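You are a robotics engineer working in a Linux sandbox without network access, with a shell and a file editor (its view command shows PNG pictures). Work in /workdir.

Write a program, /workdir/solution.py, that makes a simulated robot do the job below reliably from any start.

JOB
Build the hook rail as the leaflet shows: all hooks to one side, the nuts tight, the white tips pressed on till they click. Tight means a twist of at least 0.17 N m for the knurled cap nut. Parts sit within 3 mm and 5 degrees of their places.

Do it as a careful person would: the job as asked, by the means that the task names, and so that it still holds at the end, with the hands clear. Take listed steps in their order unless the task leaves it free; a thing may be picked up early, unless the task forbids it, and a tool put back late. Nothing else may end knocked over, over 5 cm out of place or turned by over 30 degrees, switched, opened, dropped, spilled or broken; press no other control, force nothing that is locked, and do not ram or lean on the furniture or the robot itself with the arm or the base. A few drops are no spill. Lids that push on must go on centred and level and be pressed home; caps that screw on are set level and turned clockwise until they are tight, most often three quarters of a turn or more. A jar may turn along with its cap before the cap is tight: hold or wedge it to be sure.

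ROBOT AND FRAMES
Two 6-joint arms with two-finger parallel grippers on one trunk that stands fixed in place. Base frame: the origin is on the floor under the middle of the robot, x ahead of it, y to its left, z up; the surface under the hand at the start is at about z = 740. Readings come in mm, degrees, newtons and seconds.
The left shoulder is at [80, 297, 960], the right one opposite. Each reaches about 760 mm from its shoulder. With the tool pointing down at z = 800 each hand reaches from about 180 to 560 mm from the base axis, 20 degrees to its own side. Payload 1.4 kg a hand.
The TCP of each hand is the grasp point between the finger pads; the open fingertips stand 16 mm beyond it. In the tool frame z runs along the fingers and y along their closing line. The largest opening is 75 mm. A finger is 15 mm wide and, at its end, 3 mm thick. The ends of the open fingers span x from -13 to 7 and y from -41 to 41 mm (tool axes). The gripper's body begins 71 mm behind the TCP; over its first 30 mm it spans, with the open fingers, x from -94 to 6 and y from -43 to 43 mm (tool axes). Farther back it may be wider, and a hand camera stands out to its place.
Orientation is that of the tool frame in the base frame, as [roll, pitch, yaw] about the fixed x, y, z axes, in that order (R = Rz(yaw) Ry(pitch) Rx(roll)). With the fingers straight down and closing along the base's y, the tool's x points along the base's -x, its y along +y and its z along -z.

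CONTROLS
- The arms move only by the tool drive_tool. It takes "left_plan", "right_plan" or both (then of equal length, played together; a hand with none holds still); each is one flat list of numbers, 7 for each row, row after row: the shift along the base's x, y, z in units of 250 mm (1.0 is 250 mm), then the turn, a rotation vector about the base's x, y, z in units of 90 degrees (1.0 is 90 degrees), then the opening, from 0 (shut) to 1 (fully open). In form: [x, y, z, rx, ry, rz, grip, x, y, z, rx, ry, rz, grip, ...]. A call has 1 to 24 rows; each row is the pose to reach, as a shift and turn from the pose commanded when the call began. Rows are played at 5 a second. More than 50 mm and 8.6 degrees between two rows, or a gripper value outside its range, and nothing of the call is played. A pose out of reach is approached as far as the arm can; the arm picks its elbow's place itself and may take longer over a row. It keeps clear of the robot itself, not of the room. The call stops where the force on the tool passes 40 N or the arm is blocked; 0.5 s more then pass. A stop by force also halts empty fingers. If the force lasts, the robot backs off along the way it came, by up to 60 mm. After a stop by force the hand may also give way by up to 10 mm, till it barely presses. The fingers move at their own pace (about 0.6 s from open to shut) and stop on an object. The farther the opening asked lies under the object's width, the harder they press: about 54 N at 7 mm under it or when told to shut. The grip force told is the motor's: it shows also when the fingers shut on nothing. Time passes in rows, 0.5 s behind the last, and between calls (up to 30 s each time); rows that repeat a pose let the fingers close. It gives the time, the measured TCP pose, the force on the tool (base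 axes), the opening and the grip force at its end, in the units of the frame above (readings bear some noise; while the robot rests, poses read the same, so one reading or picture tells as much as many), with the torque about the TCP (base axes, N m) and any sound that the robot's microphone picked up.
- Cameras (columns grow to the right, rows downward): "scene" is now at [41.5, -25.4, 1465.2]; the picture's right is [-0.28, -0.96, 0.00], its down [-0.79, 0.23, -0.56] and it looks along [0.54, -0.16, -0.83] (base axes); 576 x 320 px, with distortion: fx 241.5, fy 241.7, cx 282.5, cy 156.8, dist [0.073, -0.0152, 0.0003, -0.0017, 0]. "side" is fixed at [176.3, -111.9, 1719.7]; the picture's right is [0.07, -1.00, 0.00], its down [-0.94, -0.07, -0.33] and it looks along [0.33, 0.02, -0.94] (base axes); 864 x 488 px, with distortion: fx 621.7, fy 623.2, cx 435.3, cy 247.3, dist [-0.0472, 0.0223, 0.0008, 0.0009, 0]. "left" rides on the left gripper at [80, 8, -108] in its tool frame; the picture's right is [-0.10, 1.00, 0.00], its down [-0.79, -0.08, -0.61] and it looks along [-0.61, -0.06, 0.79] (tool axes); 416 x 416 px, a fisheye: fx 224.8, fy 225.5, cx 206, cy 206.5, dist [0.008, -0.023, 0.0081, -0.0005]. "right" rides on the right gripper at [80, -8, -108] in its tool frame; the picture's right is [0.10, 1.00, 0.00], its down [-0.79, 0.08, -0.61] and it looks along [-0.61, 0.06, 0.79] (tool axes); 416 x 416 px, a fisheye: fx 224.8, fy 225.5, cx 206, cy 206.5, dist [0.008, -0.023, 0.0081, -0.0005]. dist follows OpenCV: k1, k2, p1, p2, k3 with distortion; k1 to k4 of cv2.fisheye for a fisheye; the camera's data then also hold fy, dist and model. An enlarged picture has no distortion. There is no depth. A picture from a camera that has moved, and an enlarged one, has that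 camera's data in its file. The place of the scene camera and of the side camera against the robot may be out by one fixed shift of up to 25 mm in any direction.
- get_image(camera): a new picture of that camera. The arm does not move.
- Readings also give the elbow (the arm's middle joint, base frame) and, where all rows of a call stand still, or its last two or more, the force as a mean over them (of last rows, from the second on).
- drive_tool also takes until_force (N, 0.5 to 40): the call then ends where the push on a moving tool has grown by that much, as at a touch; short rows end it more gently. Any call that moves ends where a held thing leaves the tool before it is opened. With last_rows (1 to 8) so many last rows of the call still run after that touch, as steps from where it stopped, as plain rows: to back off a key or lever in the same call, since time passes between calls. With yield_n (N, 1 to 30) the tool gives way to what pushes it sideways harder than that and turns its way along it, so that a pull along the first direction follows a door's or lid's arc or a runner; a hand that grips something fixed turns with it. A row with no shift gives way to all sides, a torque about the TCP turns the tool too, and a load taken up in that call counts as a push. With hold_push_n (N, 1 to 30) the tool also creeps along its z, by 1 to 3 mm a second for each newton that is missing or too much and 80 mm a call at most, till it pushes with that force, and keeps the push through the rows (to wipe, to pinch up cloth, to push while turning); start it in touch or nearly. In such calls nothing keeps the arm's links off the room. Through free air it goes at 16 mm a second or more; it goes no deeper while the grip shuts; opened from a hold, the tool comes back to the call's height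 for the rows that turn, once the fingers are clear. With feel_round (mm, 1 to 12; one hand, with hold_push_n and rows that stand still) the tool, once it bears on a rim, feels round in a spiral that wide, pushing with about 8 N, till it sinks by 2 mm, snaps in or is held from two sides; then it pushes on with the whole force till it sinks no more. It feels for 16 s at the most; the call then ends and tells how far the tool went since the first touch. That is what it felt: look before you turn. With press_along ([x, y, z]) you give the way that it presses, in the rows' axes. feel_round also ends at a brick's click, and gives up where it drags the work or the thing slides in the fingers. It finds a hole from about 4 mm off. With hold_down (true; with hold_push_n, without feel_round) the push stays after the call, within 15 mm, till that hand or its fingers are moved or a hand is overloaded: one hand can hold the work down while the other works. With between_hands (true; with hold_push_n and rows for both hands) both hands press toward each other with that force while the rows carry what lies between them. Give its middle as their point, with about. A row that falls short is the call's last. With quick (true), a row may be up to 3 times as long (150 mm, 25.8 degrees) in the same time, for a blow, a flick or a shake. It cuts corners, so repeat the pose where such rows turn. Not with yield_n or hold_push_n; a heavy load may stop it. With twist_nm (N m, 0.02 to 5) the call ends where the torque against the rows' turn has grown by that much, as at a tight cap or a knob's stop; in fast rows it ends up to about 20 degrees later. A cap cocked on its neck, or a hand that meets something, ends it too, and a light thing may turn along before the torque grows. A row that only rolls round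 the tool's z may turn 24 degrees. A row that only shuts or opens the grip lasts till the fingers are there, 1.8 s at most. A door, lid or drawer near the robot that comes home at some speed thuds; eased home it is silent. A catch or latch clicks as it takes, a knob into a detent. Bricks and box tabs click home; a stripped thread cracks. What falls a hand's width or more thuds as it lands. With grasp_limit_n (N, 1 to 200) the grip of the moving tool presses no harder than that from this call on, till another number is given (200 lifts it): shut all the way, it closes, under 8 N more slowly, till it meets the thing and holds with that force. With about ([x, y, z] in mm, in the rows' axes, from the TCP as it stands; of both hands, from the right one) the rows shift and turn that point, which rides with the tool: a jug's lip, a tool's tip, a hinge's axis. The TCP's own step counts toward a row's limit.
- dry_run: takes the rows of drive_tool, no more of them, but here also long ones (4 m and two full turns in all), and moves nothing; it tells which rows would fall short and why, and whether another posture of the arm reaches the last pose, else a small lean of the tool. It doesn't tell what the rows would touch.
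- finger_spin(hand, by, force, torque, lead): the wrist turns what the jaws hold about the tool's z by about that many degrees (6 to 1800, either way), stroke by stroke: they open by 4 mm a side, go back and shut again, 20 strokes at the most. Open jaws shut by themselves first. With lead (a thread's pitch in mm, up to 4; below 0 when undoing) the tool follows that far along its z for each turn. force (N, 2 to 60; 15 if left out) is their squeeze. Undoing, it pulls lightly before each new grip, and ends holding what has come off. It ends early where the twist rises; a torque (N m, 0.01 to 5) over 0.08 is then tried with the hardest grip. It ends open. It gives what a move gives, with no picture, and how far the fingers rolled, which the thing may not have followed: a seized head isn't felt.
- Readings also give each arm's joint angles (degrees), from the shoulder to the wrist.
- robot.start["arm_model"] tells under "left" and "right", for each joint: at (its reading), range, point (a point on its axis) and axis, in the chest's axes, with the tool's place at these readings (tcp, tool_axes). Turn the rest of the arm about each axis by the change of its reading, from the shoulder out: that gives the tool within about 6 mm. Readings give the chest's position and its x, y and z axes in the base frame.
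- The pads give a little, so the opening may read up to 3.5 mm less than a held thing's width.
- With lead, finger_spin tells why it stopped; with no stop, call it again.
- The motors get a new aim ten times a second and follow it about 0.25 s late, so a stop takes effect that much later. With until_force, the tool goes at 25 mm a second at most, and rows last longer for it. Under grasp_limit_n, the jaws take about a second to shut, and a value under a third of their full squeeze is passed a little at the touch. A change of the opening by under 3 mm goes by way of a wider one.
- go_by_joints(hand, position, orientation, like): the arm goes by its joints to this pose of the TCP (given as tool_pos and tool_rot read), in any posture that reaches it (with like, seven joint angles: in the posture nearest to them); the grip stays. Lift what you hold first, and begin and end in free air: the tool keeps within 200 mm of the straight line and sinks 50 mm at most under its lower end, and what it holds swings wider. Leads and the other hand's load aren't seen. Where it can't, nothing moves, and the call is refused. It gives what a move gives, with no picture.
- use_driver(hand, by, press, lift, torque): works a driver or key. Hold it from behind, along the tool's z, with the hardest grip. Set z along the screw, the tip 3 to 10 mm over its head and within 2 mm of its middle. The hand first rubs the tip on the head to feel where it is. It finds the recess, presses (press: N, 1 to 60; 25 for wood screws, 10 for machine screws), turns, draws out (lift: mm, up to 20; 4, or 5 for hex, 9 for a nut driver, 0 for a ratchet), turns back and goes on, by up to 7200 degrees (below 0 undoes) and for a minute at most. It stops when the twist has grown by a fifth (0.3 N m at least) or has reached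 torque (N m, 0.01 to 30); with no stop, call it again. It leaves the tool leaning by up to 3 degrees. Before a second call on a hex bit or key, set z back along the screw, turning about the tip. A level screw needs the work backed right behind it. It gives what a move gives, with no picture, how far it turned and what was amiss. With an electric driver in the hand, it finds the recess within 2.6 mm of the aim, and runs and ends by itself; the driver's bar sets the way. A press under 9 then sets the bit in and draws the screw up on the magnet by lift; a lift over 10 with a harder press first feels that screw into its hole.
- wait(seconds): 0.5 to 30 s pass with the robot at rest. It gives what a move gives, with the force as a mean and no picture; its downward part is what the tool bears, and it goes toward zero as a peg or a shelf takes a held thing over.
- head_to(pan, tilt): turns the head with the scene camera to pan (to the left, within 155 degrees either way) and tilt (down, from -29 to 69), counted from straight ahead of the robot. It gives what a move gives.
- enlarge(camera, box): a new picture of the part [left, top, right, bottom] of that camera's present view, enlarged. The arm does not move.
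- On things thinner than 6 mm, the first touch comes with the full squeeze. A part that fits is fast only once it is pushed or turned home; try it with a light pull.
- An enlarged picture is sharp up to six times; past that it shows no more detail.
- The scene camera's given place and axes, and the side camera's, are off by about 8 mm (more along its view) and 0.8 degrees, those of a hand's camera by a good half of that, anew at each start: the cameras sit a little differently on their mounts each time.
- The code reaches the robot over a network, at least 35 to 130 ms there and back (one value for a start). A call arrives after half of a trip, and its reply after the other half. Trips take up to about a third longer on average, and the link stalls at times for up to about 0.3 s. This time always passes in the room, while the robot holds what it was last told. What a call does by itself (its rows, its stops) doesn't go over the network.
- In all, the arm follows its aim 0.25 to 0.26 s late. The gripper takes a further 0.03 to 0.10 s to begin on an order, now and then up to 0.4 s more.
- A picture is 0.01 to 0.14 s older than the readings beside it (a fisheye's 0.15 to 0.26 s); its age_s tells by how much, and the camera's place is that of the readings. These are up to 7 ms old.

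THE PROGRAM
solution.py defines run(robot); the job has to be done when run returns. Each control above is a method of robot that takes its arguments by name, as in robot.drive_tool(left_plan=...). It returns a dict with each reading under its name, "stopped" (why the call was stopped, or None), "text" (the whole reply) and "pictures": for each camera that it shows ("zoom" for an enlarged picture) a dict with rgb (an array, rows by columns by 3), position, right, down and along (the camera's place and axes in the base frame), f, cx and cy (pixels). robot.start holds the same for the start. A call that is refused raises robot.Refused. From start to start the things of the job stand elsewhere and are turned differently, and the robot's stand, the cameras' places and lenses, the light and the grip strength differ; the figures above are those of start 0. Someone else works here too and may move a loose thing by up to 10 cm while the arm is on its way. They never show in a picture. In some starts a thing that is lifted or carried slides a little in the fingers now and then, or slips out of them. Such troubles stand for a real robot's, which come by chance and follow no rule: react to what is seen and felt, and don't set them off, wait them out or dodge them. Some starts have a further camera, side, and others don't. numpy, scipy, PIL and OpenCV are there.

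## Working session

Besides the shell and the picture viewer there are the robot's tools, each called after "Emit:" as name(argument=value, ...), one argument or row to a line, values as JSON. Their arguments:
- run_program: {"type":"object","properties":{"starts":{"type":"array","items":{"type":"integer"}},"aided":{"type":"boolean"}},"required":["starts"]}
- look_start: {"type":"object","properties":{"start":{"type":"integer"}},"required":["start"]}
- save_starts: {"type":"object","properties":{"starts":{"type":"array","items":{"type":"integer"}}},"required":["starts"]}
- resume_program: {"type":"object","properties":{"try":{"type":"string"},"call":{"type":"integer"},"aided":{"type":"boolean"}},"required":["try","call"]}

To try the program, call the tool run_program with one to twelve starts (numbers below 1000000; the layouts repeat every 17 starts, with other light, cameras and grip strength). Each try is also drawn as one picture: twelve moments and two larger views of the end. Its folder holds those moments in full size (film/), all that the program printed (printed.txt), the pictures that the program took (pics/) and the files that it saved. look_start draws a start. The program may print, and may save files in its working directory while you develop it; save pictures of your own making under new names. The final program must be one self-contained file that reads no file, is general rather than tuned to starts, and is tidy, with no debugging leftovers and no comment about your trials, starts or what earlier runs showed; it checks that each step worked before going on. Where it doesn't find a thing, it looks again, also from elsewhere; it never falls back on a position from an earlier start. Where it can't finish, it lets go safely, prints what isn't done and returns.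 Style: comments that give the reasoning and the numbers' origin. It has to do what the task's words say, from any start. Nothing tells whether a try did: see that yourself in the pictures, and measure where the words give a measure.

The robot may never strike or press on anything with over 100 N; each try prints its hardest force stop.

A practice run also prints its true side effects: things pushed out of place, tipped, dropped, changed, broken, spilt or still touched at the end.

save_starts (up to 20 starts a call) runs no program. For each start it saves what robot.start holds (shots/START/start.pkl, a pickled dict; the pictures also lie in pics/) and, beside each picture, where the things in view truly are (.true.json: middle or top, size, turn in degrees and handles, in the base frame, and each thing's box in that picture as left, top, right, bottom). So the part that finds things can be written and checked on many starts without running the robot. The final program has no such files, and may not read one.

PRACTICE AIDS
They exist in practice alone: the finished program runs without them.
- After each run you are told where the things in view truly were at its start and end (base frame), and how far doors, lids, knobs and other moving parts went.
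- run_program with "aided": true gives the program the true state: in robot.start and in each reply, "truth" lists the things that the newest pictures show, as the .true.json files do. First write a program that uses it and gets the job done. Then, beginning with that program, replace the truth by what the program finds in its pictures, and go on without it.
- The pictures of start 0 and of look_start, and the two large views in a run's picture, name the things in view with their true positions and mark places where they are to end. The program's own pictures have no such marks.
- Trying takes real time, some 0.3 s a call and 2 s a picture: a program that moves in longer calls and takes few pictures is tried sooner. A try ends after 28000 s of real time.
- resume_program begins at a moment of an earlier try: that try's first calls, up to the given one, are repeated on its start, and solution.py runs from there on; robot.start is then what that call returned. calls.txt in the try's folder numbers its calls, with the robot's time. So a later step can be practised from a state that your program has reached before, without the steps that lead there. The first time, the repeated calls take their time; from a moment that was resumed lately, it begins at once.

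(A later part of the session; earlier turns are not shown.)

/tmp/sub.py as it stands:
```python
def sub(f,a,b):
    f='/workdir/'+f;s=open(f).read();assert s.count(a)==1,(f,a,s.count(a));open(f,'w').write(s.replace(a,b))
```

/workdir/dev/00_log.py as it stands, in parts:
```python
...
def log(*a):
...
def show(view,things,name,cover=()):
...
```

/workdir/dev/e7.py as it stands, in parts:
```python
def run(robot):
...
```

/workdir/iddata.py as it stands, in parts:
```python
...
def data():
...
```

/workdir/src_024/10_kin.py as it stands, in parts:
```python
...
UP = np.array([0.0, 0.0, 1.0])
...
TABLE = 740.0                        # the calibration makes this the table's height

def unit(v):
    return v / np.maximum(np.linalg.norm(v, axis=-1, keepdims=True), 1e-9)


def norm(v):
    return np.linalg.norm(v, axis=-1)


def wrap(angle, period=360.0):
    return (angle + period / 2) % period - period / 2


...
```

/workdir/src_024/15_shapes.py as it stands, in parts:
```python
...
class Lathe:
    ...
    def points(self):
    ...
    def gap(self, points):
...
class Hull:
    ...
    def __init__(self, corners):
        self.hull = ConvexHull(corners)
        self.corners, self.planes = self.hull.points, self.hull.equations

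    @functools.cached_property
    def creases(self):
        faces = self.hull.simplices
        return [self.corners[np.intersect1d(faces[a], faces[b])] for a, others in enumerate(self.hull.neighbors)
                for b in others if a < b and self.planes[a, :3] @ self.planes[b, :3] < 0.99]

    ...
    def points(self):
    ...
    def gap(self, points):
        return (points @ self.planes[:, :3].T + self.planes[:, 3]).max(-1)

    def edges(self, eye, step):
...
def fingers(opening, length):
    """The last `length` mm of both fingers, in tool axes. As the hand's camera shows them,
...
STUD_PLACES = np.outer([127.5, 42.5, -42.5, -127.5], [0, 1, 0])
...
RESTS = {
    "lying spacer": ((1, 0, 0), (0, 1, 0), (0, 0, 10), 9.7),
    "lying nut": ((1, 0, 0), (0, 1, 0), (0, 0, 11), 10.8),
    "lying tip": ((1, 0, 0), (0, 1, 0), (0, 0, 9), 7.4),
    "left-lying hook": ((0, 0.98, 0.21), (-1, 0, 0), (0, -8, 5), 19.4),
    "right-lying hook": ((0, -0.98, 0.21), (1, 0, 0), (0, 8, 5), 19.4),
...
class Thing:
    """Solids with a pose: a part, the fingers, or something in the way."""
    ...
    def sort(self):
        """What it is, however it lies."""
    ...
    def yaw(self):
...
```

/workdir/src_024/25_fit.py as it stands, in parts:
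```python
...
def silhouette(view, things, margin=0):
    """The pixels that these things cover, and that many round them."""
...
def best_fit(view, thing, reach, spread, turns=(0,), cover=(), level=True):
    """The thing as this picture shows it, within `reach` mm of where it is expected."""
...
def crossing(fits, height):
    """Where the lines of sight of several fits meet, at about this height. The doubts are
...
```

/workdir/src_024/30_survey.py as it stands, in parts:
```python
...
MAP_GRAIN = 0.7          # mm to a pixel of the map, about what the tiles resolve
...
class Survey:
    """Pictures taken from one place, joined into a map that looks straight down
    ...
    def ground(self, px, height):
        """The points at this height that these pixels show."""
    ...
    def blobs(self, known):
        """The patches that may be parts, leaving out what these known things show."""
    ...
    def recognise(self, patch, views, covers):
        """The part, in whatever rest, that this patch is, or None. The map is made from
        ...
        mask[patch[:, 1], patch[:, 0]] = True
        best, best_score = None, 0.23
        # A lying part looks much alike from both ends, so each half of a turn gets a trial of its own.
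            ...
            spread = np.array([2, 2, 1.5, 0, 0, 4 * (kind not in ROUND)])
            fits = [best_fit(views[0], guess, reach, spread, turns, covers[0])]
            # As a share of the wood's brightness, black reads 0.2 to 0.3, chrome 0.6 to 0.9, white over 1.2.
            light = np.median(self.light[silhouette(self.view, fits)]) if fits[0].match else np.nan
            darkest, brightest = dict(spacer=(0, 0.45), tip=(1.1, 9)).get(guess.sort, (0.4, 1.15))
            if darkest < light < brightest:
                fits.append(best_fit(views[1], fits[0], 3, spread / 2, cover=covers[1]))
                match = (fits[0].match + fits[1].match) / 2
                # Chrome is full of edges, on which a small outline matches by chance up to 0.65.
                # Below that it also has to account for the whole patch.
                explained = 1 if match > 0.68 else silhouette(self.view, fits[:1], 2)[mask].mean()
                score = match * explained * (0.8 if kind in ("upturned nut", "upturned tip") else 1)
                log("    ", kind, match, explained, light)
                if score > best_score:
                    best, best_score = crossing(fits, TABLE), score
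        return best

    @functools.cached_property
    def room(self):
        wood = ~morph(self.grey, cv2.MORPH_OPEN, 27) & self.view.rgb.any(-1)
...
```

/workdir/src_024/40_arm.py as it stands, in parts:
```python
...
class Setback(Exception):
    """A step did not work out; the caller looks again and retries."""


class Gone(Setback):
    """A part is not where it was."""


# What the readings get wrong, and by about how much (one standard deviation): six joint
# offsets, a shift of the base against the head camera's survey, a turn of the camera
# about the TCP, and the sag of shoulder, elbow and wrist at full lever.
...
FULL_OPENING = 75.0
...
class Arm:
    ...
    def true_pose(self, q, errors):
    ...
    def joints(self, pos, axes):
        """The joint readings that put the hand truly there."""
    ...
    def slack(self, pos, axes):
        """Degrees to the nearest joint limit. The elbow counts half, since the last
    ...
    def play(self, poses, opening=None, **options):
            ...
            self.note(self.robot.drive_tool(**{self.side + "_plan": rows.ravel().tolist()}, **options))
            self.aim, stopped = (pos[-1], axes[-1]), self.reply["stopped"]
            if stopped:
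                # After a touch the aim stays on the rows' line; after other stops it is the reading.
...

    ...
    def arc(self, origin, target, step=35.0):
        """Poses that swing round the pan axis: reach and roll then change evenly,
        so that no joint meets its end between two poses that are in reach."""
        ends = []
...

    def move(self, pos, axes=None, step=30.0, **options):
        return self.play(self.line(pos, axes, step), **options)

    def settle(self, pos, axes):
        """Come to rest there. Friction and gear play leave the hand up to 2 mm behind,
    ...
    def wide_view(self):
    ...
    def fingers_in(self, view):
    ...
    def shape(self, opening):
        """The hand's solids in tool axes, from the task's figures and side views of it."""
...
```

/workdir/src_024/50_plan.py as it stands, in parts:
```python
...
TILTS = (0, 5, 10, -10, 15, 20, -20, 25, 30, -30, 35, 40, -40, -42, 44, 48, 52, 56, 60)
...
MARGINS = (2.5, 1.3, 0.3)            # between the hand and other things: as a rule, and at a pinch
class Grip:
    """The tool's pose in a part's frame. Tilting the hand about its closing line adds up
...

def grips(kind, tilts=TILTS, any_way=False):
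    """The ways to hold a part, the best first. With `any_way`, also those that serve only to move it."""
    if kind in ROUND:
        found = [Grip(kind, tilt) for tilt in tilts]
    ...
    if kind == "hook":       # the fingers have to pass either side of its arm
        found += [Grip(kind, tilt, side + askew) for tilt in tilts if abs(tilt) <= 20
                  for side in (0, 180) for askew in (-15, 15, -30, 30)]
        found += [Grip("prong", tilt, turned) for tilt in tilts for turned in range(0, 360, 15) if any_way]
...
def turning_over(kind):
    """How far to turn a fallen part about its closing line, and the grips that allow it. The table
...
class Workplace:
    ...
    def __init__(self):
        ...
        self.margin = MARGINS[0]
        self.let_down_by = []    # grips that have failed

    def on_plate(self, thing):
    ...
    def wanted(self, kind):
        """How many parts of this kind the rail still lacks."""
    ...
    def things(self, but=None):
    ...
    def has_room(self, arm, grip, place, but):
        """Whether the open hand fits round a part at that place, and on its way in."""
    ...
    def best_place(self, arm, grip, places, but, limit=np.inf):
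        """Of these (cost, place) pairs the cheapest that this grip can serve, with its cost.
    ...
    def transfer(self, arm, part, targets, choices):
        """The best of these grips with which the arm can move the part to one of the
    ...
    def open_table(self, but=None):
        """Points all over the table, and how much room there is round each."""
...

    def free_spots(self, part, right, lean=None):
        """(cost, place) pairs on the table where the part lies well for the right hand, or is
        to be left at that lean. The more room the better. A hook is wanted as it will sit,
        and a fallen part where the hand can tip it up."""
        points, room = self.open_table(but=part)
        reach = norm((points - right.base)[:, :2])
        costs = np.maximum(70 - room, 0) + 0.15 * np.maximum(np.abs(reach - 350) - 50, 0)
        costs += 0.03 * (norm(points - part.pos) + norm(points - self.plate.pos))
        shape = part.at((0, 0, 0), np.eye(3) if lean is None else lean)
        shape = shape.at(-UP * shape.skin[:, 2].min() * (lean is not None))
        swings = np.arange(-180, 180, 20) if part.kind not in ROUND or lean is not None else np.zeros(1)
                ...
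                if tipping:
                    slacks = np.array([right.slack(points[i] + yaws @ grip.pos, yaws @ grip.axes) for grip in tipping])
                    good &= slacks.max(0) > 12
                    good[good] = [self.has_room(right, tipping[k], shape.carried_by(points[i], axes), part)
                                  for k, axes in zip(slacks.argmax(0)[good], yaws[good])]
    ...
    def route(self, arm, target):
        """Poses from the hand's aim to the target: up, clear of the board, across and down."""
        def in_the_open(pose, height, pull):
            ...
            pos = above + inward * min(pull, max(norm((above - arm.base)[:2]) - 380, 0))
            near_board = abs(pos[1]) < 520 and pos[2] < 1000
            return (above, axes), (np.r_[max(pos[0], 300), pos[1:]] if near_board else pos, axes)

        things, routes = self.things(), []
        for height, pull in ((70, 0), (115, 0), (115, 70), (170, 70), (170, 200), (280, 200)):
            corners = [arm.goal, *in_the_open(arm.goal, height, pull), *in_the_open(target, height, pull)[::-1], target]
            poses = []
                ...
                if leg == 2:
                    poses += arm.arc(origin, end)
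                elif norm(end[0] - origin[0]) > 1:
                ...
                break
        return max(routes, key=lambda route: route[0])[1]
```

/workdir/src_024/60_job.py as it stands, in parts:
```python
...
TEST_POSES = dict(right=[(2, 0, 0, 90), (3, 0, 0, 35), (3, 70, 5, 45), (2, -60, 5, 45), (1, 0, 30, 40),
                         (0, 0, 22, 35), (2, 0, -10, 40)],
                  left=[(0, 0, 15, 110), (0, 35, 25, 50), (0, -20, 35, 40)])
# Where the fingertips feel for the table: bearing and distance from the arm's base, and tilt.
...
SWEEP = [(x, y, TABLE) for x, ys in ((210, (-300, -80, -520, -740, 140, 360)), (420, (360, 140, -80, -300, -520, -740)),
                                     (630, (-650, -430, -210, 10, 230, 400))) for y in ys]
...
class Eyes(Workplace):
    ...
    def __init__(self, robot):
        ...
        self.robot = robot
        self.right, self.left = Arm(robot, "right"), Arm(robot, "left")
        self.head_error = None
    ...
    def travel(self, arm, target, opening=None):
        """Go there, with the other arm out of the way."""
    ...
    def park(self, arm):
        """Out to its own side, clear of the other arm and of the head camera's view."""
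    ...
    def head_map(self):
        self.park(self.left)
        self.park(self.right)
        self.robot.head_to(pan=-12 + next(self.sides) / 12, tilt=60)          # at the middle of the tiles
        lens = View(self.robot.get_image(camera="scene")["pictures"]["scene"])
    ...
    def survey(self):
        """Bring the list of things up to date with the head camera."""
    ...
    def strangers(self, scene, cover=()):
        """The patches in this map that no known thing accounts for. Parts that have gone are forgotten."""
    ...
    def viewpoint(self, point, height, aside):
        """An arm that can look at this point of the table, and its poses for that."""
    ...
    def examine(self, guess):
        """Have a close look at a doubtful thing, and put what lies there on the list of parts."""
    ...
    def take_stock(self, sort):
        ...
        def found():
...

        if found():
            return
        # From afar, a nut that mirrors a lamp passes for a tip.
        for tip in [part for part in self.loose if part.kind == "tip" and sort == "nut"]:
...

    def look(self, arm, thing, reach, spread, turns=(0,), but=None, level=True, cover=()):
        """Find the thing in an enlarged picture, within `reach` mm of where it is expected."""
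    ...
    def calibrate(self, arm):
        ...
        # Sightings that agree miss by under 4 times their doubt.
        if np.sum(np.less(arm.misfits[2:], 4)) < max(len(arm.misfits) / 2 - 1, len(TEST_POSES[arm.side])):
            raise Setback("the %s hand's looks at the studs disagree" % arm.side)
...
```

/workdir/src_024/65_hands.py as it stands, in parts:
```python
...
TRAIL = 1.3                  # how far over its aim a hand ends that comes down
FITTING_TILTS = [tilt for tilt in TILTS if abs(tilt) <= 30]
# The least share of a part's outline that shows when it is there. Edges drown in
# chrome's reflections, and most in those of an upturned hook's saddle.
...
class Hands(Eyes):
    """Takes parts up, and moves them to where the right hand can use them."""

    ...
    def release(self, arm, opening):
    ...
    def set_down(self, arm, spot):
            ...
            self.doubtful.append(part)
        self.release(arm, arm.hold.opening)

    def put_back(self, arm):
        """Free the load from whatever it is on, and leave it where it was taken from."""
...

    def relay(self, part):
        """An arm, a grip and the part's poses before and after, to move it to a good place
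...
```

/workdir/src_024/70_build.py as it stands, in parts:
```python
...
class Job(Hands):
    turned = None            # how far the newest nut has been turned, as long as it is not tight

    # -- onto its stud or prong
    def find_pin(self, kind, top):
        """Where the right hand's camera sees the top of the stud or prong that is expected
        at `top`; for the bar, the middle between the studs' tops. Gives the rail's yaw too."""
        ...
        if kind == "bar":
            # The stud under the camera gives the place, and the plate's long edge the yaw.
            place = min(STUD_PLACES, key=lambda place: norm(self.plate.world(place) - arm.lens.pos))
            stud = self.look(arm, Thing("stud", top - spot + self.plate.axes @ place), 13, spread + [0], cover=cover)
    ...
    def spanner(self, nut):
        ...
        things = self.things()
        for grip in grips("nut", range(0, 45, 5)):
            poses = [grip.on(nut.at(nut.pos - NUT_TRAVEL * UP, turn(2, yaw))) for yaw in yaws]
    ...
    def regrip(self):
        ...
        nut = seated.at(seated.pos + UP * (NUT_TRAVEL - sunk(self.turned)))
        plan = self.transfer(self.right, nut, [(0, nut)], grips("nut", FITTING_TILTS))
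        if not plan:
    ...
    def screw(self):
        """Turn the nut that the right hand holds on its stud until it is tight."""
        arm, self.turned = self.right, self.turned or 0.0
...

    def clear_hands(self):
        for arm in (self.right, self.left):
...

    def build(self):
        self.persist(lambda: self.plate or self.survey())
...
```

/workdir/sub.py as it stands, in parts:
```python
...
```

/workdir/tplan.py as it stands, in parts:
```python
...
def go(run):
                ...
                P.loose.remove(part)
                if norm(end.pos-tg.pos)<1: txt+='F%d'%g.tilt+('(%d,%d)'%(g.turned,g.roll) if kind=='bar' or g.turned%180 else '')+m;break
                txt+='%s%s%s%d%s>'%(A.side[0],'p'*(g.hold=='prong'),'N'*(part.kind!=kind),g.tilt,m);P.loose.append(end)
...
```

View /workdir/pics/m.png

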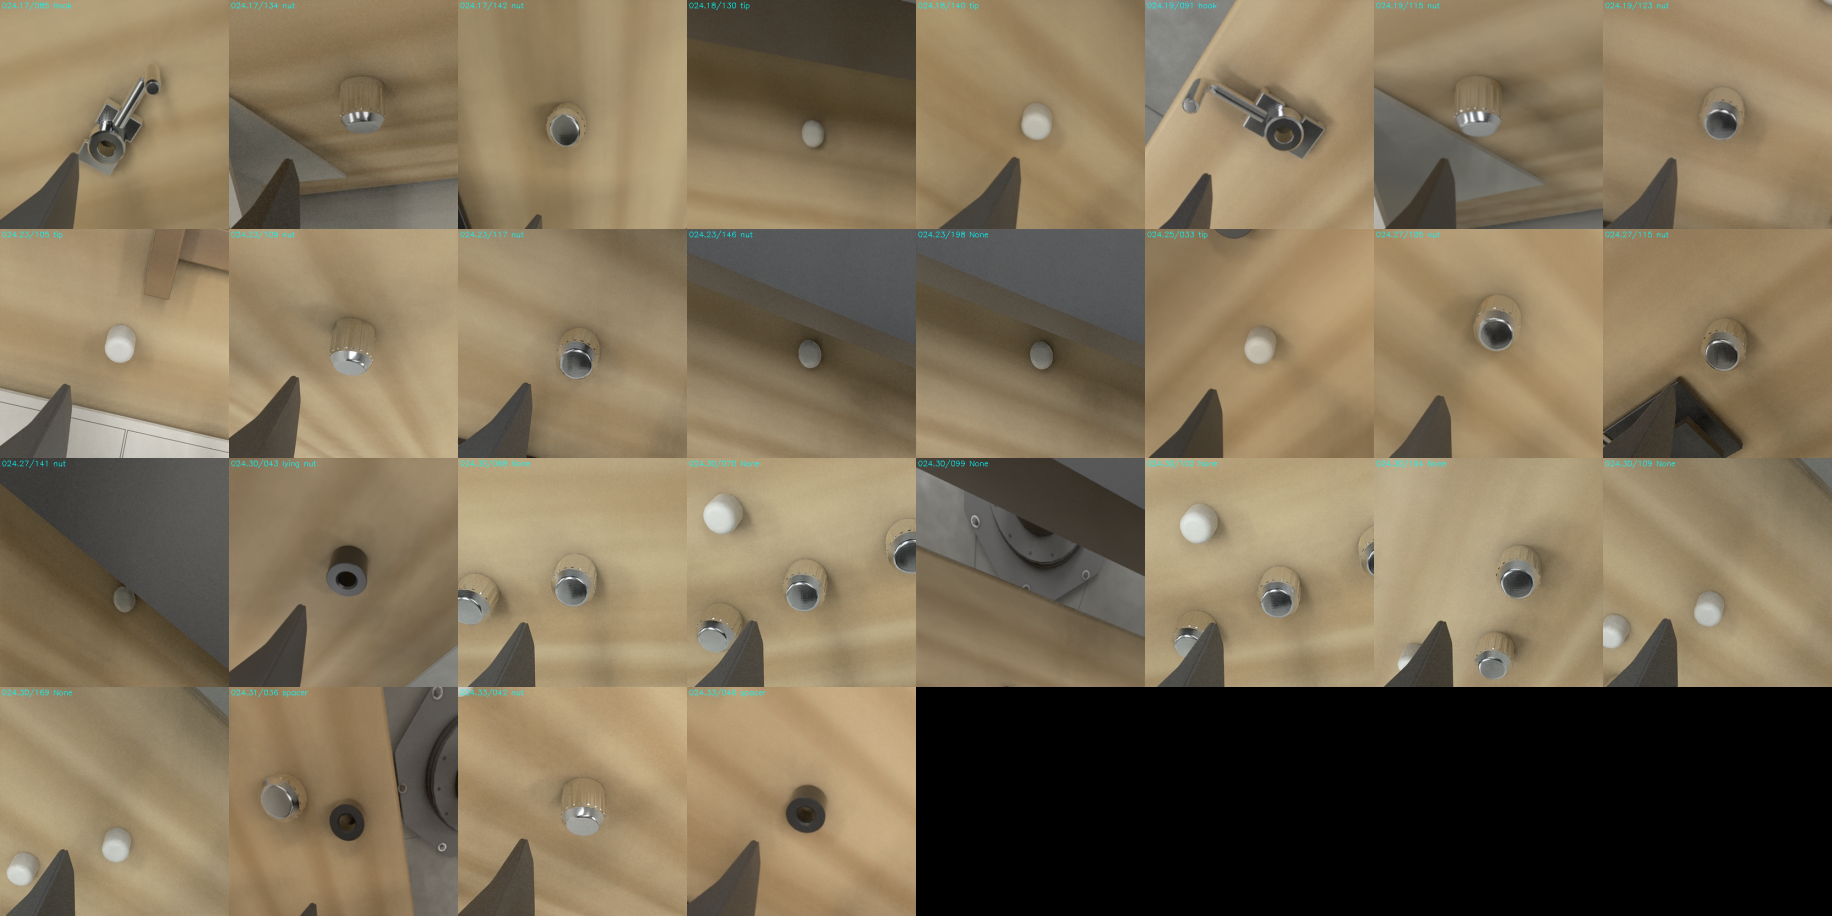

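```bash
cd /workdir && python3 - <<'E'
from iddata import *
D=pickle.load(open('/tmp/id2.pkl','rb'))
L='hook nut nut tip tip hook nut nut tip nut nut tip tip tip nut nut tip spacer nut nut none nut nut tip tip spacer nut spacer'.split()
D=[(e[0],l,e[2],e[3]) for e,l in zip(D,L)]+[(n,l,v,m*[1,1,0]+TABLE*UP) for n,l,v,m in data()]
pickle.dump(D,open('idset.pkl','wb'));print(len(D))
E
python3 - <<'E'
from sub import sub
sub('/workdir/src/30_survey.py','''            light = np.median(self.light[silhouette(self.view, fits)]) if fits[0].match else np.nan
            darkest, brightest = dict(spacer=(0, 0.45), tip=(1.1, 9)).get(guess.sort, (0.4, 1.15))
            if darkest < light < brightest:
''','''            light = np.median(self.light[silhouette(self.view, fits)]) if fits[0].match else np.nan
            if fits[0].match:
''')
E
cat > tid2.py <<'E'
from lib import *
import lib,time
from multiprocessing import Pool
def job(e):
    name,lab,views,p=e;L=[]
    lib.log=lambda *a:L.append(a[1:])
    covers=[[Thing('fingers',*v.tool,fingers(75,80))] for v in views]
    S=Survey(views[:1],p[:2]-130,p[:2]+130)
    B=[b for b in S.blobs(covers[0]) if norm((S.ground(b,TABLE+10)-p)[:,:2]).min()<18]
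    if not B: return name,lab,[],None,0
    b=max(B,key=len);r=S.recognise(b,views,covers)
    return name,lab,L,r and r.kind,len(b)*MAP_GRAIN**2
if __name__=='__main__':
    R=Pool(2).map(job,pickle.load(open('idset.pkl','rb')),1)
    pickle.dump(R,open('/tmp/idres.pkl','wb'))
    for name,lab,L,r,a in R:
        if not (r==lab or lab=='side' and r and 'lying hook' in r or lab=='none' and not r): print('BAD',name,lab,r,' | '.join('%s %.2f %.2f %.2f'%l[:4] for l in sorted(L,key=lambda l:-l[1]*l[2])[:4]))
E
time python3 tid2.py
```

```text
86
Still running in the background as job /tmp/bash_jobs.1000/d216bf0e25bb (pid 8587).Traceback (most recent call last):
  File "<stdin>", line 2, in <module>
  File "/workdir/sub.py", line 2, in sub
    f='/workdir/'+f;s=open(f).read();assert s.count(a)==1,(f,a,s.count(a));open(f,'w').write(s.replace(a,b))
                      ~~~~^^^
FileNotFoundError: [Errno 2] No such file or directory: '/workdir//workdir/src/30_survey.py'
```

```bash
cd /workdir && kill -- -$(cat /tmp/bash_jobs.1000/d216bf0e25bb/pid); python3 - <<'E'
from sub import sub
sub('src/30_survey.py','''            darkest, brightest = dict(spacer=(0, 0.45), tip=(1.1, 9)).get(guess.sort, (0.4, 1.15))
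            if darkest < light < brightest:
''','''            if fits[0].match:
''')
E
export OMP_NUM_THREADS=1 OPENBLAS_NUM_THREADS=1
python3 - <<'E'
from tid2 import *
import cProfile,pstats
D=pickle.load(open('idset.pkl','rb'))
cProfile.run('job(D[1])','/tmp/p');pstats.Stats('/tmp/p').sort_stats('cumtime').print_stats(16)
E
```

```text
Wed Dec 23 22:05:32 2026    /tmp/p

         3010407 function calls (3009301 primitive calls) in 19.197 seconds

   Ordered by: cumulative time
   List reduced from 288 to 16 due to restriction <16>

   ncalls  tottime  percall  cumtime  percall filename:lineno(function)
        1    0.000    0.000   19.197   19.197 {built-in method builtins.exec}
        1    0.001    0.001   19.197   19.197 <string>:1(<module>)
        1    0.000    0.000   19.196   19.196 /workdir/tid2.py:4(job)
        1    0.004    0.004   19.156   19.156 /workdir/src/30_survey.py:154(recognise)
       38    0.001    0.000   18.281    0.481 /workdir/src/25_fit.py:134(best_fit)
      986    0.434    0.000   16.109    0.016 /workdir/src/15_shapes.py:228(edges)
      944    0.032    0.000   16.071    0.017 /workdir/src/25_fit.py:10(outline)
      114    0.130    0.001   15.848    0.139 /workdir/src/25_fit.py:101(refine)
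     1930    0.405    0.000   13.624    0.007 /workdir/src/15_shapes.py:209(gap)
     1930    0.108    0.000   13.219    0.007 {built-in method _functools.reduce}
     7600    0.011    0.000   13.111    0.002 /workdir/src/15_shapes.py:212(<genexpr>)
     3360    3.246    0.001    8.610    0.003 /workdir/src/15_shapes.py:74(gap)
3616/3064    1.510    0.000    8.174    0.003 /workdir/src/15_shapes.py:105(gap)
    75341    6.946    0.000    6.946    0.000 {method 'reduce' of 'numpy.ufunc' objects}
     3444    0.008    0.000    5.364    0.002 {method 'max' of 'numpy.ndarray' objects}
```

```bash
cd /workdir && python3 - <<'E'
from sub import sub
sub('src/15_shapes.py','''        self.corners, self.planes = self.hull.points, self.hull.equations
''','''        self.corners, self.planes = self.hull.points, np.unique(self.hull.equations.round(6), axis=0)
''')
sub('src/15_shapes.py','''        faces = self.hull.simplices
''','''        faces, normals = self.hull.simplices, self.hull.equations[:, :3]
''')
sub('src/15_shapes.py','self.planes[a, :3] @ self.planes[b, :3] < 0.99','normals[a] @ normals[b] < 0.99')
sub('src/15_shapes.py','''        return (points @ self.planes[:, :3].T + self.planes[:, 3]).max(-1)
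''','''        heights = self.planes[:, :3] @ points.reshape(-1, 3).T + self.planes[:, 3:]
        return heights.max(0).reshape(points.shape[:-1])
''')
sub('src/10_kin.py','''def unit(v):
    return v / np.maximum(np.linalg.norm(v, axis=-1, keepdims=True), 1e-9)


def norm(v):
    return np.linalg.norm(v, axis=-1)
''','''def norm(v):
    return np.sqrt(np.einsum("...i,...i", v, v))


def unit(v):
    return v / np.maximum(norm(v), 1e-9)[..., None]
''')
E
export OMP_NUM_THREADS=1 OPENBLAS_NUM_THREADS=1
python3 - <<'E'
from tid2 import *
import cProfile,pstats
D=pickle.load(open('idset.pkl','rb'))
cProfile.run('job(D[1])','/tmp/p');pstats.Stats('/tmp/p').sort_stats('tottime').print_stats(7)
E
```

```text
Wed Dec 23 22:05:56 2026    /tmp/p

         2986126 function calls (2985020 primitive calls) in 10.378 seconds

   Ordered by: internal time
   List reduced from 294 to 7 due to restriction <7>

   ncalls  tottime  percall  cumtime  percall filename:lineno(function)
3616/3064    1.518    0.000    3.781    0.001 /workdir/src/15_shapes.py:106(gap)
     3360    1.421    0.000    1.604    0.000 /workdir/src/15_shapes.py:74(gap)
      240    0.753    0.003    0.753    0.003 {matchTemplate}
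     2310    0.603    0.000    1.426    0.001 /workdir/src/15_shapes.py:32(gap)
    64489    0.590    0.000    0.590    0.000 {built-in method numpy._core._multiarray_umath.c_einsum}
      684    0.447    0.001    0.682    0.001 /workdir/src/25_fit.py:86(find_edges)
      986    0.424    0.000    7.434    0.008 /workdir/src/15_shapes.py:229(edges)
```

```bash
cd /workdir && export OMP_NUM_THREADS=1 OPENBLAS_NUM_THREADS=1; time python3 tid2.py
```

```text
BAD 024.17/142 nut tip tip 0.67 0.99 0.60 | nut 0.63 1.00 0.80 | upturned tip 0.55 0.99 0.60 | spacer 0.48 1.00 0.75
BAD 024.19/123 nut tip tip 0.66 1.00 0.56 | nut 0.59 1.00 0.82 | upturned tip 0.52 0.99 0.58 | spacer 0.51 1.00 0.79
BAD 024.23/117 nut tip tip 0.70 1.00 0.66 | nut 0.62 1.00 0.80 | lying tip 0.57 0.98 0.70 | upturned nut 0.56 1.00 0.80
BAD 024.27/105 nut tip tip 0.58 0.99 0.51 | nut 0.55 1.00 0.82 | lying tip 0.52 0.99 0.59 | upturned tip 0.50 1.00 0.56
BAD 024.30/070 nut tip tip 0.64 1.00 0.68 | upturned tip 0.64 1.00 0.69 | lying tip 0.62 0.99 0.72 | nut 0.61 1.00 0.83
BAD 024.30/102 nut tip tip 0.61 0.99 0.67 | nut 0.60 1.00 0.84 | lying tip 0.58 0.96 0.70 | upturned nut 0.53 1.00 0.83
BAD 19/64 lying nut tip tip 0.86 1.00 1.49 | lying nut 0.56 0.62 0.88 | lying nut 0.51 0.62 0.88 | lying tip 0.59 0.49 0.88
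BAD 20/60 nut tip tip 0.62 1.00 0.61 | lying tip 0.56 1.00 0.66 | lying tip 0.56 0.99 0.66 | nut 0.55 1.00 0.78
BAD 20/62 nut tip tip 0.66 1.00 0.60 | upturned tip 0.55 1.00 0.60 | nut 0.55 1.00 0.82 | lying tip 0.52 1.00 0.64
BAD 20/70 spacer hook hook 0.62 1.00 0.86 | hook 0.35 0.95 0.87 | spacer 0.51 0.58 0.78 | upturned hook 0.27 0.93 0.93
BAD 22/65 nut tip tip 0.68 1.00 0.64 | upturned tip 0.60 0.99 0.64 | lying tip 0.57 1.00 0.65 | nut 0.56 1.00 0.80
BAD 23/64 lying nut lying spacer lying spacer 0.52 0.94 0.80 | lying nut 0.48 1.00 0.82 | nut 0.47 0.97 0.81 | upturned nut 0.50 0.93 0.80
BAD 28/65 nut tip tip 0.72 1.00 0.64 | upturned tip 0.61 0.99 0.64 | nut 0.57 1.00 0.79 | upturned nut 0.47 1.00 0.79
real	5m30.983s
user	10m43.617s
sys	0m2.441s
```

```bash
cd /workdir && python3 - <<'E'
import pickle,numpy as np
R=pickle.load(open('/tmp/idres.pkl','rb'))
from collections import defaultdict
T=defaultdict(list)
for name,lab,L,r,a in R:
    own=[l for l in L if l[0]==lab or lab=='side' and 'lying hook' in l[0]]
    if own: b=max(own,key=lambda l:l[1]*l[2]);T[lab].append('%.2f/%.2f/%.2f'%b[1:4])
    else: print('none',name,lab,r,[(l[0],round(l[1]*l[2],2)) for l in sorted(L,key=lambda l:-l[1]*l[2])[:3]])
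for k,v in T.items(): print(k,' '.join(v))
def score(l,slope):
    kind,m,e,light=l;s=kind.split()[-1]
    lo,hi=dict(spacer=(0,.45),tip=(1.1,9)).get(s,(.55,1.15))
    off=max(lo-light,light-hi,0)
    if m>.68 : e=1
    return m*e*(.8 if kind in('upturned nut','upturned tip') else 1)*max(1-slope*off,.3)
for slope in (.6,.8,1,1.2,1.5):
    mar=[]
    for name,lab,L,r,a in R:
        ok=lambda l:l[0]==lab or lab=='side' and 'lying hook' in l[0]
        if not any(map(ok,L)): continue
        g=max(score(l,slope) for l in L if ok(l));w=max((score(l,slope),l[0]) for l in L if not ok(l))
        mar.append((round(g/w[0],2),name,lab,w[1],round(g,2)))
    print(slope,sorted(mar)[:9])
E
```

```text
none 024.30/099 none None []
hook 0.63/1.00/0.68 0.57/1.00/0.58 0.66/1.00/0.81 0.60/1.00/0.70 0.60/1.00/0.73 0.61/1.00/0.69 0.62/1.00/0.69 0.72/1.00/0.94 0.56/1.00/0.69
nut 0.46/1.00/0.99 0.63/1.00/0.80 0.52/1.00/1.15 0.59/1.00/0.82 0.64/1.00/0.90 0.62/1.00/0.80 0.55/1.00/0.82 0.64/1.00/0.81 0.63/1.00/0.84 0.61/1.00/0.83 0.60/1.00/0.84 0.66/1.00/0.78 0.51/1.00/1.02 0.62/1.00/0.94 0.55/1.00/0.78 0.55/1.00/0.82 0.56/1.00/0.80 0.55/1.00/0.86 0.60/1.00/0.81 0.59/1.00/0.78 0.57/1.00/0.79 0.51/1.00/0.77
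tip 1.00/1.00/1.54 0.97/1.00/1.44 1.00/1.00/1.43 1.00/1.00/1.08 1.00/1.00/1.08 0.97/1.00/1.36 0.97/1.00/1.01 0.91/1.00/1.29 0.93/1.00/1.36 0.93/1.00/1.60 0.94/1.00/1.40 1.00/1.00/1.31 0.96/1.00/1.34 1.00/1.00/1.38 0.98/1.00/1.35 0.99/1.00/1.35 1.00/1.00/1.32 0.99/1.00/1.29 0.96/1.00/1.42 0.94/1.00/1.32
spacer 0.92/1.00/0.51 0.87/1.00/0.26 0.82/1.00/0.26 0.81/1.00/0.27 0.80/1.00/0.33 0.79/1.00/0.30 0.51/0.58/0.78 0.79/1.00/0.25 0.81/1.00/0.26 0.85/1.00/0.25 0.75/1.00/0.27 0.82/1.00/0.33 0.78/1.00/0.33 0.82/1.00/0.29 0.82/1.00/0.32 0.82/1.00/0.32 0.81/1.00/0.24
lying nut 0.51/1.00/0.90 0.56/0.62/0.88 0.48/1.00/0.82 0.52/1.00/0.85
lying tip 0.97/1.00/1.35 0.83/1.00/1.49 1.00/1.00/1.42
lying spacer 0.81/1.00/0.32
side 0.46/1.00/0.78 0.51/1.00/0.87 0.54/1.00/0.83 0.56/1.00/0.92 0.56/1.00/0.90 0.54/1.00/0.92
upturned nut 0.70/1.00/0.58
upturned hook 0.46/1.00/0.91 0.33/1.00/0.85
0.6 [(np.float64(0.38), '20/70', 'spacer', 'hook', np.float64(0.24)), (np.float64(0.41), '19/64', 'lying nut', 'tip', np.float64(0.35)), (np.float64(1.05), '23/64', 'lying nut', 'nut', np.float64(0.48)), (np.float64(1.1), '28/65', 'nut', 'tip', np.float64(0.57)), (np.float64(1.13), '22/65', 'nut', 'tip', np.float64(0.56)), (np.float64(1.16), '22/69', 'nut', 'upturned nut', np.float64(0.55)), (np.float64(1.17), '22/59', 'upturned nut', 'nut', np.float64(0.56)), (np.float64(1.19), '20/62', 'nut', 'tip', np.float64(0.55)), (np.float64(1.2), '024.23/117', 'nut', 'tip', np.float64(0.62))]
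0.8 [(np.float64(0.35), '20/70', 'spacer', 'hook', np.float64(0.22)), (np.float64(0.41), '19/64', 'lying nut', 'tip', np.float64(0.35)), (np.float64(1.05), '23/64', 'lying nut', 'nut', np.float64(0.48)), (np.float64(1.16), '22/69', 'nut', 'upturned nut', np.float64(0.55)), (np.float64(1.17), '22/59', 'upturned nut', 'nut', np.float64(0.56)), (np.float64(1.22), '024.33/042', 'nut', 'lying tip', np.float64(0.51)), (np.float64(1.24), '28/71', 'nut', 'upturned nut', np.float64(0.51)), (np.float64(1.26), '28/65', 'nut', 'tip', np.float64(0.57)), (np.float64(1.29), '19/60', 'lying nut', 'nut', np.float64(0.51))]
1 [(np.float64(0.32), '20/70', 'spacer', 'hook', np.float64(0.2)), (np.float64(0.41), '19/64', 'lying nut', 'tip', np.float64(0.35)), (np.float64(1.05), '23/64', 'lying nut', 'nut', np.float64(0.48)), (np.float64(1.16), '22/69', 'nut', 'upturned nut', np.float64(0.55)), (np.float64(1.17), '22/59', 'upturned nut', 'nut', np.float64(0.56)), (np.float64(1.22), '024.33/042', 'nut', 'lying tip', np.float64(0.51)), (np.float64(1.24), '28/71', 'nut', 'upturned nut', np.float64(0.51)), (np.float64(1.29), '19/60', 'lying nut', 'nut', np.float64(0.51)), (np.float64(1.34), '28/63', 'lying nut', 'nut', np.float64(0.52))]
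1.2 [(np.float64(0.29), '20/70', 'spacer', 'hook', np.float64(0.18)), (np.float64(0.41), '19/64', 'lying nut', 'tip', np.float64(0.35)), (np.float64(1.05), '23/64', 'lying nut', 'nut', np.float64(0.48)), (np.float64(1.16), '22/69', 'nut', 'upturned nut', np.float64(0.55)), (np.float64(1.17), '22/59', 'upturned nut', 'nut', np.float64(0.56)), (np.float64(1.22), '024.33/042', 'nut', 'lying tip', np.float64(0.51)), (np.float64(1.24), '28/71', 'nut', 'upturned nut', np.float64(0.51)), (np.float64(1.29), '19/60', 'lying nut', 'nut', np.float64(0.51)), (np.float64(1.34), '28/63', 'lying nut', 'nut', np.float64(0.52))]
1.5 [(np.float64(0.24), '20/70', 'spacer', 'hook', np.float64(0.15)), (np.float64(0.41), '19/64', 'lying nut', 'tip', np.float64(0.35)), (np.float64(1.05), '23/64', 'lying nut', 'nut', np.float64(0.48)), (np.float64(1.16), '22/69', 'nut', 'upturned nut', np.float64(0.55)), (np.float64(1.17), '22/59', 'upturned nut', 'nut', np.float64(0.56)), (np.float64(1.22), '024.33/042', 'nut', 'lying tip', np.float64(0.51)), (np.float64(1.24), '28/71', 'nut', 'upturned nut', np.float64(0.51)), (np.float64(1.29), '19/60', 'lying nut', 'nut', np.float64(0.51)), (np.float64(1.34), '28/63', 'lying nut', 'nut', np.float64(0.52))]
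```

```bash
cd /workdir && python3 - <<'E'
from sub import sub
import re
# --- recognise
s=open('src/30_survey.py').read()
a=s.index("            fits = [best_fit(views[0], guess, reach, spread, turns, covers[0])]");b=s.index("        return best\n\n    @functools.cached_property\n    def room")
s=s[:a]+'''            fits = [best_fit(views[0], guess, reach, spread, turns, covers[0])]
            if fits[0].match < 0.15:
                continue
            fits.append(best_fit(views[1], fits[0], 3, spread / 2, cover=covers[1]))
            match = (fits[0].match + fits[1].match) / 2
            # Chrome is full of edges, on which a small outline matches by chance up to 0.65.
            # Below that it also has to account for the whole patch.
            explained = 1 if match > 0.68 else silhouette(self.view, fits[:1], 2)[mask].mean()
            # As a share of the wood's brightness, black reads about 0.3, chrome 0.8 and white 1.4.
            # Gloss and shade shift these, so a wrong brightness only counts against a kind.
            light = np.median(self.light[silhouette(self.view, fits[:1])])
            darkest, brightest = dict(spacer=(0, 0.45), tip=(1.1, 9)).get(guess.sort, (0.55, 1.15))
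            score = match * explained * max(1 - max(darkest - light, light - brightest, 0), 0.3)
            score *= 0.8 if kind in ("upturned nut", "upturned tip") else 1
            log("    ", kind, match, explained, light)
            if score > max(best_score, 0.23 if guess.sort == "hook" else 0.33):
                best, best_score = crossing(fits, TABLE), score
'''+s[b:]
s=s.replace("best, best_score = None, 0.23","best, best_score = None, 0")
open('src/30_survey.py','w').write(s)

# --- arm
sub('src/40_arm.py','''    """A step did not work out; the caller looks again and retries."""

''','''    """A step did not work out; the caller looks again and retries."""
    attempts = 1             # how many of a step's attempts it uses up


class Missing(Setback):
    """A part is nowhere on the table."""
    attempts = 3

''')
sub('src/40_arm.py','''            self.aim, stopped = (pos[-1], axes[-1]), self.reply["stopped"]
''','''            # A row that falls short ends the call too, but only the reply's text tells of that.
            stopped = self.reply["stopped"] or "out of reach" in self.reply["text"] and "a row fell short"
            self.aim = pos[-1], axes[-1]
''')
sub('src/40_arm.py','''        """Poses that swing round the pan axis: reach and roll then change evenly,
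        so that no joint meets its end between two poses that are in reach."""''','''        """Poses that go round the pan axis, while reach, height and attitude change evenly."""''')
sub('src/40_arm.py','''    def move(self, pos, axes=None''','''    def swing(self, origin, target):
        """Poses along which each joint turns evenly, so that none can meet its end on the way."""
        first, last = self.joints(*origin), self.joints(*target)
        steps = np.linspace(first, last, int(np.abs(last - first).max() / 3.5) + 2)[1:]
        return list(zip(*self.true_pose(steps, self.errors)))

    def move(self, pos, axes=None''')

# --- plan
sub('src/50_plan.py','''            near_board = abs(pos[1]) < 520 and pos[2] < 1000
            return (above, axes), (np.r_[max(pos[0], 300), pos[1:]] if near_board else pos, axes)
''','''            if abs(pos[1]) < 520 and pos[2] < 1000:          # by the board
                pos[0] = max(pos[0], 300)
            pos = next((end for end in np.linspace(pos, above, 11) if arm.slack(end, axes) > 4), above)
            return (above, axes), (pos, axes)
''')
sub('src/50_plan.py','''        for height, pull in ((70, 0), (115, 0), (115, 70), (170, 70), (170, 200), (280, 200)):
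''','''        detours = (70, 0), (115, 0), (115, 70), (170, 70), (170, 200), (280, 200)
        for (height, pull), across in itertools.product(detours, (arm.arc, arm.swing)):
''')
sub('src/50_plan.py','poses += arm.arc(origin, end)','poses += across(origin, end)')
sub('src/50_plan.py','''        return max(routes, key=lambda route: route[0])[1]''','''        log("  route", len(routes), max(route[0] for route in routes))
        return max(routes, key=lambda route: route[0])[1]''')
sub('src/50_plan.py','''    def free_spots(self, part, right, lean=None):
        """(cost, place) pairs on the table where the part lies well for the right hand, or is
        to be left at that lean. The more room the better. A hook is wanted as it will sit,
        and a fallen part where the hand can tip it up."""
        points, room = self.open_table(but=part)
        reach = norm((points - right.base)[:, :2])
''','''    def free_spots(self, part, arm, lean=None):
        """(cost, place) pairs on the table where the part lies well for this arm, or is
        to be left at that lean. The more room the better. A hook is wanted as it will sit,
        and a fallen part where the hand can tip it up."""
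        points, room = self.open_table(but=part)
        reach = norm((points - arm.base)[:, :2])
''')
sub('src/50_plan.py','''        costs += 0.03 * (norm(points - part.pos) + norm(points - self.plate.pos))
''','''        costs += 0.03 * (norm(points - part.pos) + norm(points - self.plate.pos))
        costs += 50 * (norm(points - part.pos) < 40) * (lean is None)        # its present place has not served
''')
sub('src/50_plan.py','np.array([right.slack(points[i]','np.array([arm.slack(points[i]')
sub('src/50_plan.py','self.has_room(right, tipping[k]','self.has_room(arm, tipping[k]')

# --- eyes
sub('src/60_job.py','left=[(0, 0, 15, 110), (0, 35, 25, 50), (0, -20, 35, 40)])','left=[(0, 0, 15, 110), (0, 35, 25, 50), (0, -20, 35, 40), (0, -55, 5, 45), (0, 10, 0, 35)])')
sub('src/60_job.py','len(TEST_POSES[arm.side])):','len(TEST_POSES[arm.side]) - 2):')
s=open('src/60_job.py').read()
a=s.index("        if found():\n            return\n        # From afar");b=s.index("    def look(self")
s=s[:a]+'''        def mistaken(parts):
            for part in parts:
                if not found() and part in self.loose and part.kind != "bar":
                    self.examine(part)
            return found()

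        # From afar one kind can pass for another, most often a nut that mirrors a lamp for a tip.
        surplus = [part for part in self.loose
                   if sum(other.sort == part.sort for other in self.loose) > self.wanted(part.sort)]
        if mistaken(surplus + [part for part in self.loose if (sort, part.kind) == ("nut", "tip") and part not in surplus]):
            return
        self.survey()
        for point in np.array(SWEEP):
            if found():
                return
            arm, poses = self.viewpoint(point, 130, 0)
            if poses and sort != "bar":
                self.travel(arm, poses[0], opening=FULL_OPENING)
                arm.settle(*poses[0])
                view = arm.wide_view()
                scene = Survey([view], point[:2] - 170, point[:2] + 170)
                self.doubtful += map(scene.part, self.strangers(scene, [arm.fingers_in(view)]))
                log("== sweep", point, arm.side, [(p.kind, p.pos.round()) for p in self.doubtful])
                show(scene.view, self.things(but=self.stand), "map")
        if not mistaken(self.loose[:] if sort != "bar" else []):
            raise Missing("no %s is to be found" % sort)

'''+s[b:]
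open('src/60_job.py','w').write(s)

# --- hands
sub('src/65_hands.py','''FITTING_TILTS = [tilt for tilt in TILTS if abs(tilt) <= 30]
''','')
sub('src/65_hands.py','moves them to where the right hand can use them."""','moves them to where the hand that fits them can use them."""')
s=open('src/65_hands.py').read()
a=s.index("    def relay(self, part):")
s=s[:a]+'''    def relay(self, part, fitter):
        """An arm, a grip and the part's poses before and after, to move it to a good place
        for the hand that fits it, and to tip it up if it has fallen; None if there is no way."""
        arms = sorted((self.right, self.left), key=lambda arm: norm(part.pos - arm.base) + 100 * (arm is not fitter))
        ways = [turning_over(part.kind)] if part.kind in RESTS else []
        ways += [(None, grips(part.kind, most, any_way=True)) for most in (40, 60)]
        for lean, choices in ways:
            spots = self.free_spots(part, fitter, lean)
            for arm in arms:
                plan = self.transfer(arm, part, spots, choices)
                if plan:
                    return arm, *plan
        return None

    def fitters(self, place):
        """The arms that can bring a part to this place on the rail, each with its grips, the best first.
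        The right hand has the finer calibration; beyond 545 mm it has to lean over by more than 20 degrees."""
        arms = sorted((self.right, self.left),
                      key=lambda arm: max(norm((place.pos - arm.base)[:2]), 525) + 20 * (arm is self.left))
        for most, arm in itertools.product((30, 44), arms):
            choices = grips(place.kind, most)
            if any(self.best_place(arm, grip, [(0, place)], None)[1] for grip in choices):
                yield arm, choices

    def next_move(self, place):
        """The part to move next for this place on the rail, the arm, the grip, and the part's
        poses before and after. If no part can go there at once, one is brought nearer or
        stood up, or else a neighbour is cleared out of its way."""
        parts = [part for part in self.loose if part.sort == place.kind]
        neighbours = [other for other in self.loose
                      if other not in parts and min(part.gap(other.pos) for part in parts) < 50]
        for self.margin, movable in [(margin, parts) for margin in MARGINS] + [(MARGINS[1], neighbours)]:
            for fitter, choices in self.fitters(place):
                parts.sort(key=lambda part: (part.kind in RESTS, norm(part.pos - fitter.base)))
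                for part in parts:
                    plan = part.kind == place.kind and self.transfer(fitter, part, [(0, place)], choices)
                    if plan:
                        return part, fitter, *plan
                for part in movable:
                    plan = part.kind != "bar" and self.relay(part, fitter)
                    if plan:
                        return part, *plan
        self.doubtful += parts
        self.loose = [part for part in self.loose if part not in parts]
        raise Setback("no %s is in reach" % place.kind)

    def fetch(self, seat):
        """Get a part for this seat into a hand. Gives the arm, and the pose that the part is to have on the rail."""
        for _ in range(6):
            self.take_stock(seat.kind)
            part, arm, grip, start, end = self.next_move(self.on_plate(seat))
            final = norm(end.pos - self.on_plate(seat).pos) < 1
            log("== fetch" if final else "== relay", part.kind, grip.tilt, grip.turned, grip.roll, grip.hold, arm.side, self.margin, part.pos, end.pos, end.yaw, arm.reply["time_s"])
            self.take(arm, grip, start, part)
            if final:
                return arm, end
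            self.set_down(arm, end)
        raise Setback("no %s comes to stand where a hand can take it to the rail" % seat.kind)
'''
open('src/65_hands.py','w').write(s)
sub('src/50_plan.py','''def grips(kind, tilts=TILTS, any_way=False):
    """The ways to hold a part, the best first. With `any_way`, also those that serve only to move it."""
''','''def grips(kind, most, any_way=False):
    """The ways to hold a part with at most that tilt, the best first.
    With `any_way`, also those that serve only to move it."""
    tilts = [tilt for tilt in TILTS if abs(tilt) <= most]
''')
sub('src/50_plan.py','for tilt in tilts if abs(tilt) <= 20\n','for tilt in tilts if abs(tilt) <= most - 10\n')

# --- build
s=open('src/70_build.py').read()
s=s.replace('''    turned = None            # how far the newest nut has been turned, as long as it is not tight
''','''    hand = None              # the arm that fits the present part
    turned = None            # how far the newest nut has been turned, as long as it is not tight
''')
a=s.index("    def clear_hands")
s=s[:a].replace("self.right","self.hand")+s[a:]
s=s.replace("Where the right hand's camera sees","Where the hand's camera sees").replace("that the right hand holds","that the hand holds")
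s=s.replace('grips("nut", range(0, 45, 5))','[Grip("nut", tilt) for tilt in range(0, 45, 5)]').replace('grips("nut", FITTING_TILTS)','grips("nut", 44)')
s=s.replace('''            # The stud under the camera gives the place, and the plate's long edge the yaw.
            place = min(STUD_PLACES, key''','''            # The inner stud on the camera's side gives the place, and the plate's long edge the yaw.
            place = min(STUD_PLACES[1:3], key''')
s=s.replace('''        arm, kind = self.hand, seat.kind
        if self.turned is None:
            meeting = self.line_up(seat, self.fetch(seat))
            arm.clicked = False
''','''        kind = seat.kind
        if self.turned is None:
            self.hand, place = self.fetch(seat)
            meeting = self.line_up(seat, place)
            self.hand.clicked = False
''').replace("        self.release(arm, arm.hold.opening)\n\n    def clear","        self.release(self.hand, self.hand.hold.opening)\n\n    def clear")
a=s.index("        self.let_down_by = []\n        for attempt");b=s.index("    def build")
s=s[:a]+'''        self.let_down_by, used = [], 0
        while True:
            try:
                if used:
                    self.clear_hands()
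                    self.survey()
                return step(*arguments)
            except Setback as setback:
                log("SETBACK", setback, self.right.reply["time_s"])
                used += setback.attempts
                if used >= ATTEMPTS:
                    raise

'''+s[b:]
s=s.replace("        self.park(self.right)\n","        self.park(self.hand)\n")
open('src/70_build.py','w').write(s)
E
grep -n "FITTING_TILTS\|grips(" src/*.py | cut -c1-170; ./build.sh dev/00_log.py dev/main.py; cat tmap.py | head -12
```

```text
src/50_plan.py:44:def grips(kind, most, any_way=False):
src/65_hands.py:119:        ways += [(None, grips(part.kind, most, any_way=True)) for most in (40, 60)]
src/65_hands.py:134:            choices = grips(place.kind, most)
src/70_build.py:179:        plan = self.transfer(self.hand, nut, [(0, nut)], grips("nut", 44))
from lib import *
from multiprocessing import Pool
import time
def tiles_of(d):
    if '007' in d: return [View(t) for t in pickle.load(open(d+'/data.pkl','rb'))['tiles']]
    return [View(load_pic(f)) for f in sorted(glob.glob(d+'/pics/*_zoom.png'))[:9]]
def go(d):
    t0=time.time();tiles=tiles_of(d)
    e=Survey(tiles).strip('plate',62,TABLE).pos[2]-TABLE
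    for t in tiles: t.pos=t.pos-UP*e
    S=Survey(tiles);level=lambda thing,height: thing.at(S.ground(S.view.pixels(thing.pos),height))
    plate=level(S.strip('plate',62,TABLE),TABLE);bar=level(S.strip('bar',33,BAR_LIES),BAR_LIES)
```

```bash
cd /workdir && python3 - <<'E'
from sub import sub
sub('src/50_plan.py','if abs(tilt) <= most - 10\n','if abs(tilt) <= min(most - 10, 30)\n')
sub('src/60_job.py','''        # From afar one kind can pass''','''        if found():
            return
        # From afar one kind can pass''')
sub('tplan.py',"txt+='F%d'%g.tilt+","P.hand=A;txt+=('F' if A is P.right else 'LEFT')+'%d'%g.tilt+")
E
export OMP_NUM_THREADS=1 OPENBLAS_NUM_THREADS=1; time timeout 560 python3 tplan.py runs/024_start{31,25,33,17,19,30,18,28}
```

```text
024_start31 | spacer LEFT0 F30 r40>F0 l0>F0 | bar F5(90,-12) | hook r0>LEFT10 F0(-30,0) F0(195,0) rp40>F0 | nut LEFT0[5:204] F0[10:204] l0>F0[0:204] l25>F0[0:204] | tip LEFT15 F0 F0 F0 2s
024_start25 | spacer F10 l0>F0 l25>F0 l0>F0 | bar F10(90,-4) | hook F0(-30,0) F0 r0>F0 r10>F0(150,0) | nut F0[10:204] F0[0:204] l0>F0[0:204] l0>F0[0:204] | tip F0 F0 F25 - 3s
024_start33 | spacer F20 r35>F0 l0>F0 l40>F0 | bar F0(-90,8) | hook F15(195,0) F10(210,0) F0(210,0) rp56>F5 | nut F0[20:153] F0[5:204] l48>F0[0:204] l0>F0[0:204] | tip F0 F0 F30 l0>F0 3s
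024_start17 | spacer F30 l0>F5 l0>F0 l25>F0 | bar F0(-90,8) | hook F0(-30,0) F5 F25 r0>F0 | nut F0[10:204] F30[0:204] l0>F0[0:204] l48>F0[0:204] | tip F0 F0 F0 F0 3s
024_start19 | spacer F20 F30 l0>F0 l25>F0 | bar F-5(-90,4) | hook F10 F5 F25 r-10>F0 | nut F0[10:204] F0[0:204] F0[0:204] - | tip F0 F0 F0 F10 3smultiprocessing.pool.RemoteTraceback: 
"""
Traceback (most recent call last):
  File "/workdir/tplan.py", line 19, in go
    P=world(run);t0=time.time();res=run[5:]
  File "/workdir/tplan.py", line 6, in world
    start=pickle.load(open(run+'/data.pkl','rb'))['start'] if '007' in run else pickle.load(open(run+'/spacer.pkl','rb'))['start']
                                                                                            ~~~~^^^^^^^^^^^^^^^^^^^^^^^^
FileNotFoundError: [Errno 2] No such file or directory: 'runs/024_start30/spacer.pkl'
"""

The above exception was the direct cause of the following exception:

Traceback (most recent call last):
  File "/workdir/tplan.py", line 39, in <module>
    for r in Pool(2).imap(go,runs): print(r,flush=True)
             ~~~~~~~~~~~~^^^^^^^^^
FileNotFoundError: [Errno 2] No such file or directory: 'runs/024_start30/spacer.pkl'

real	0m36.433s
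user	1m4.527s
sys	0m2.382s
```

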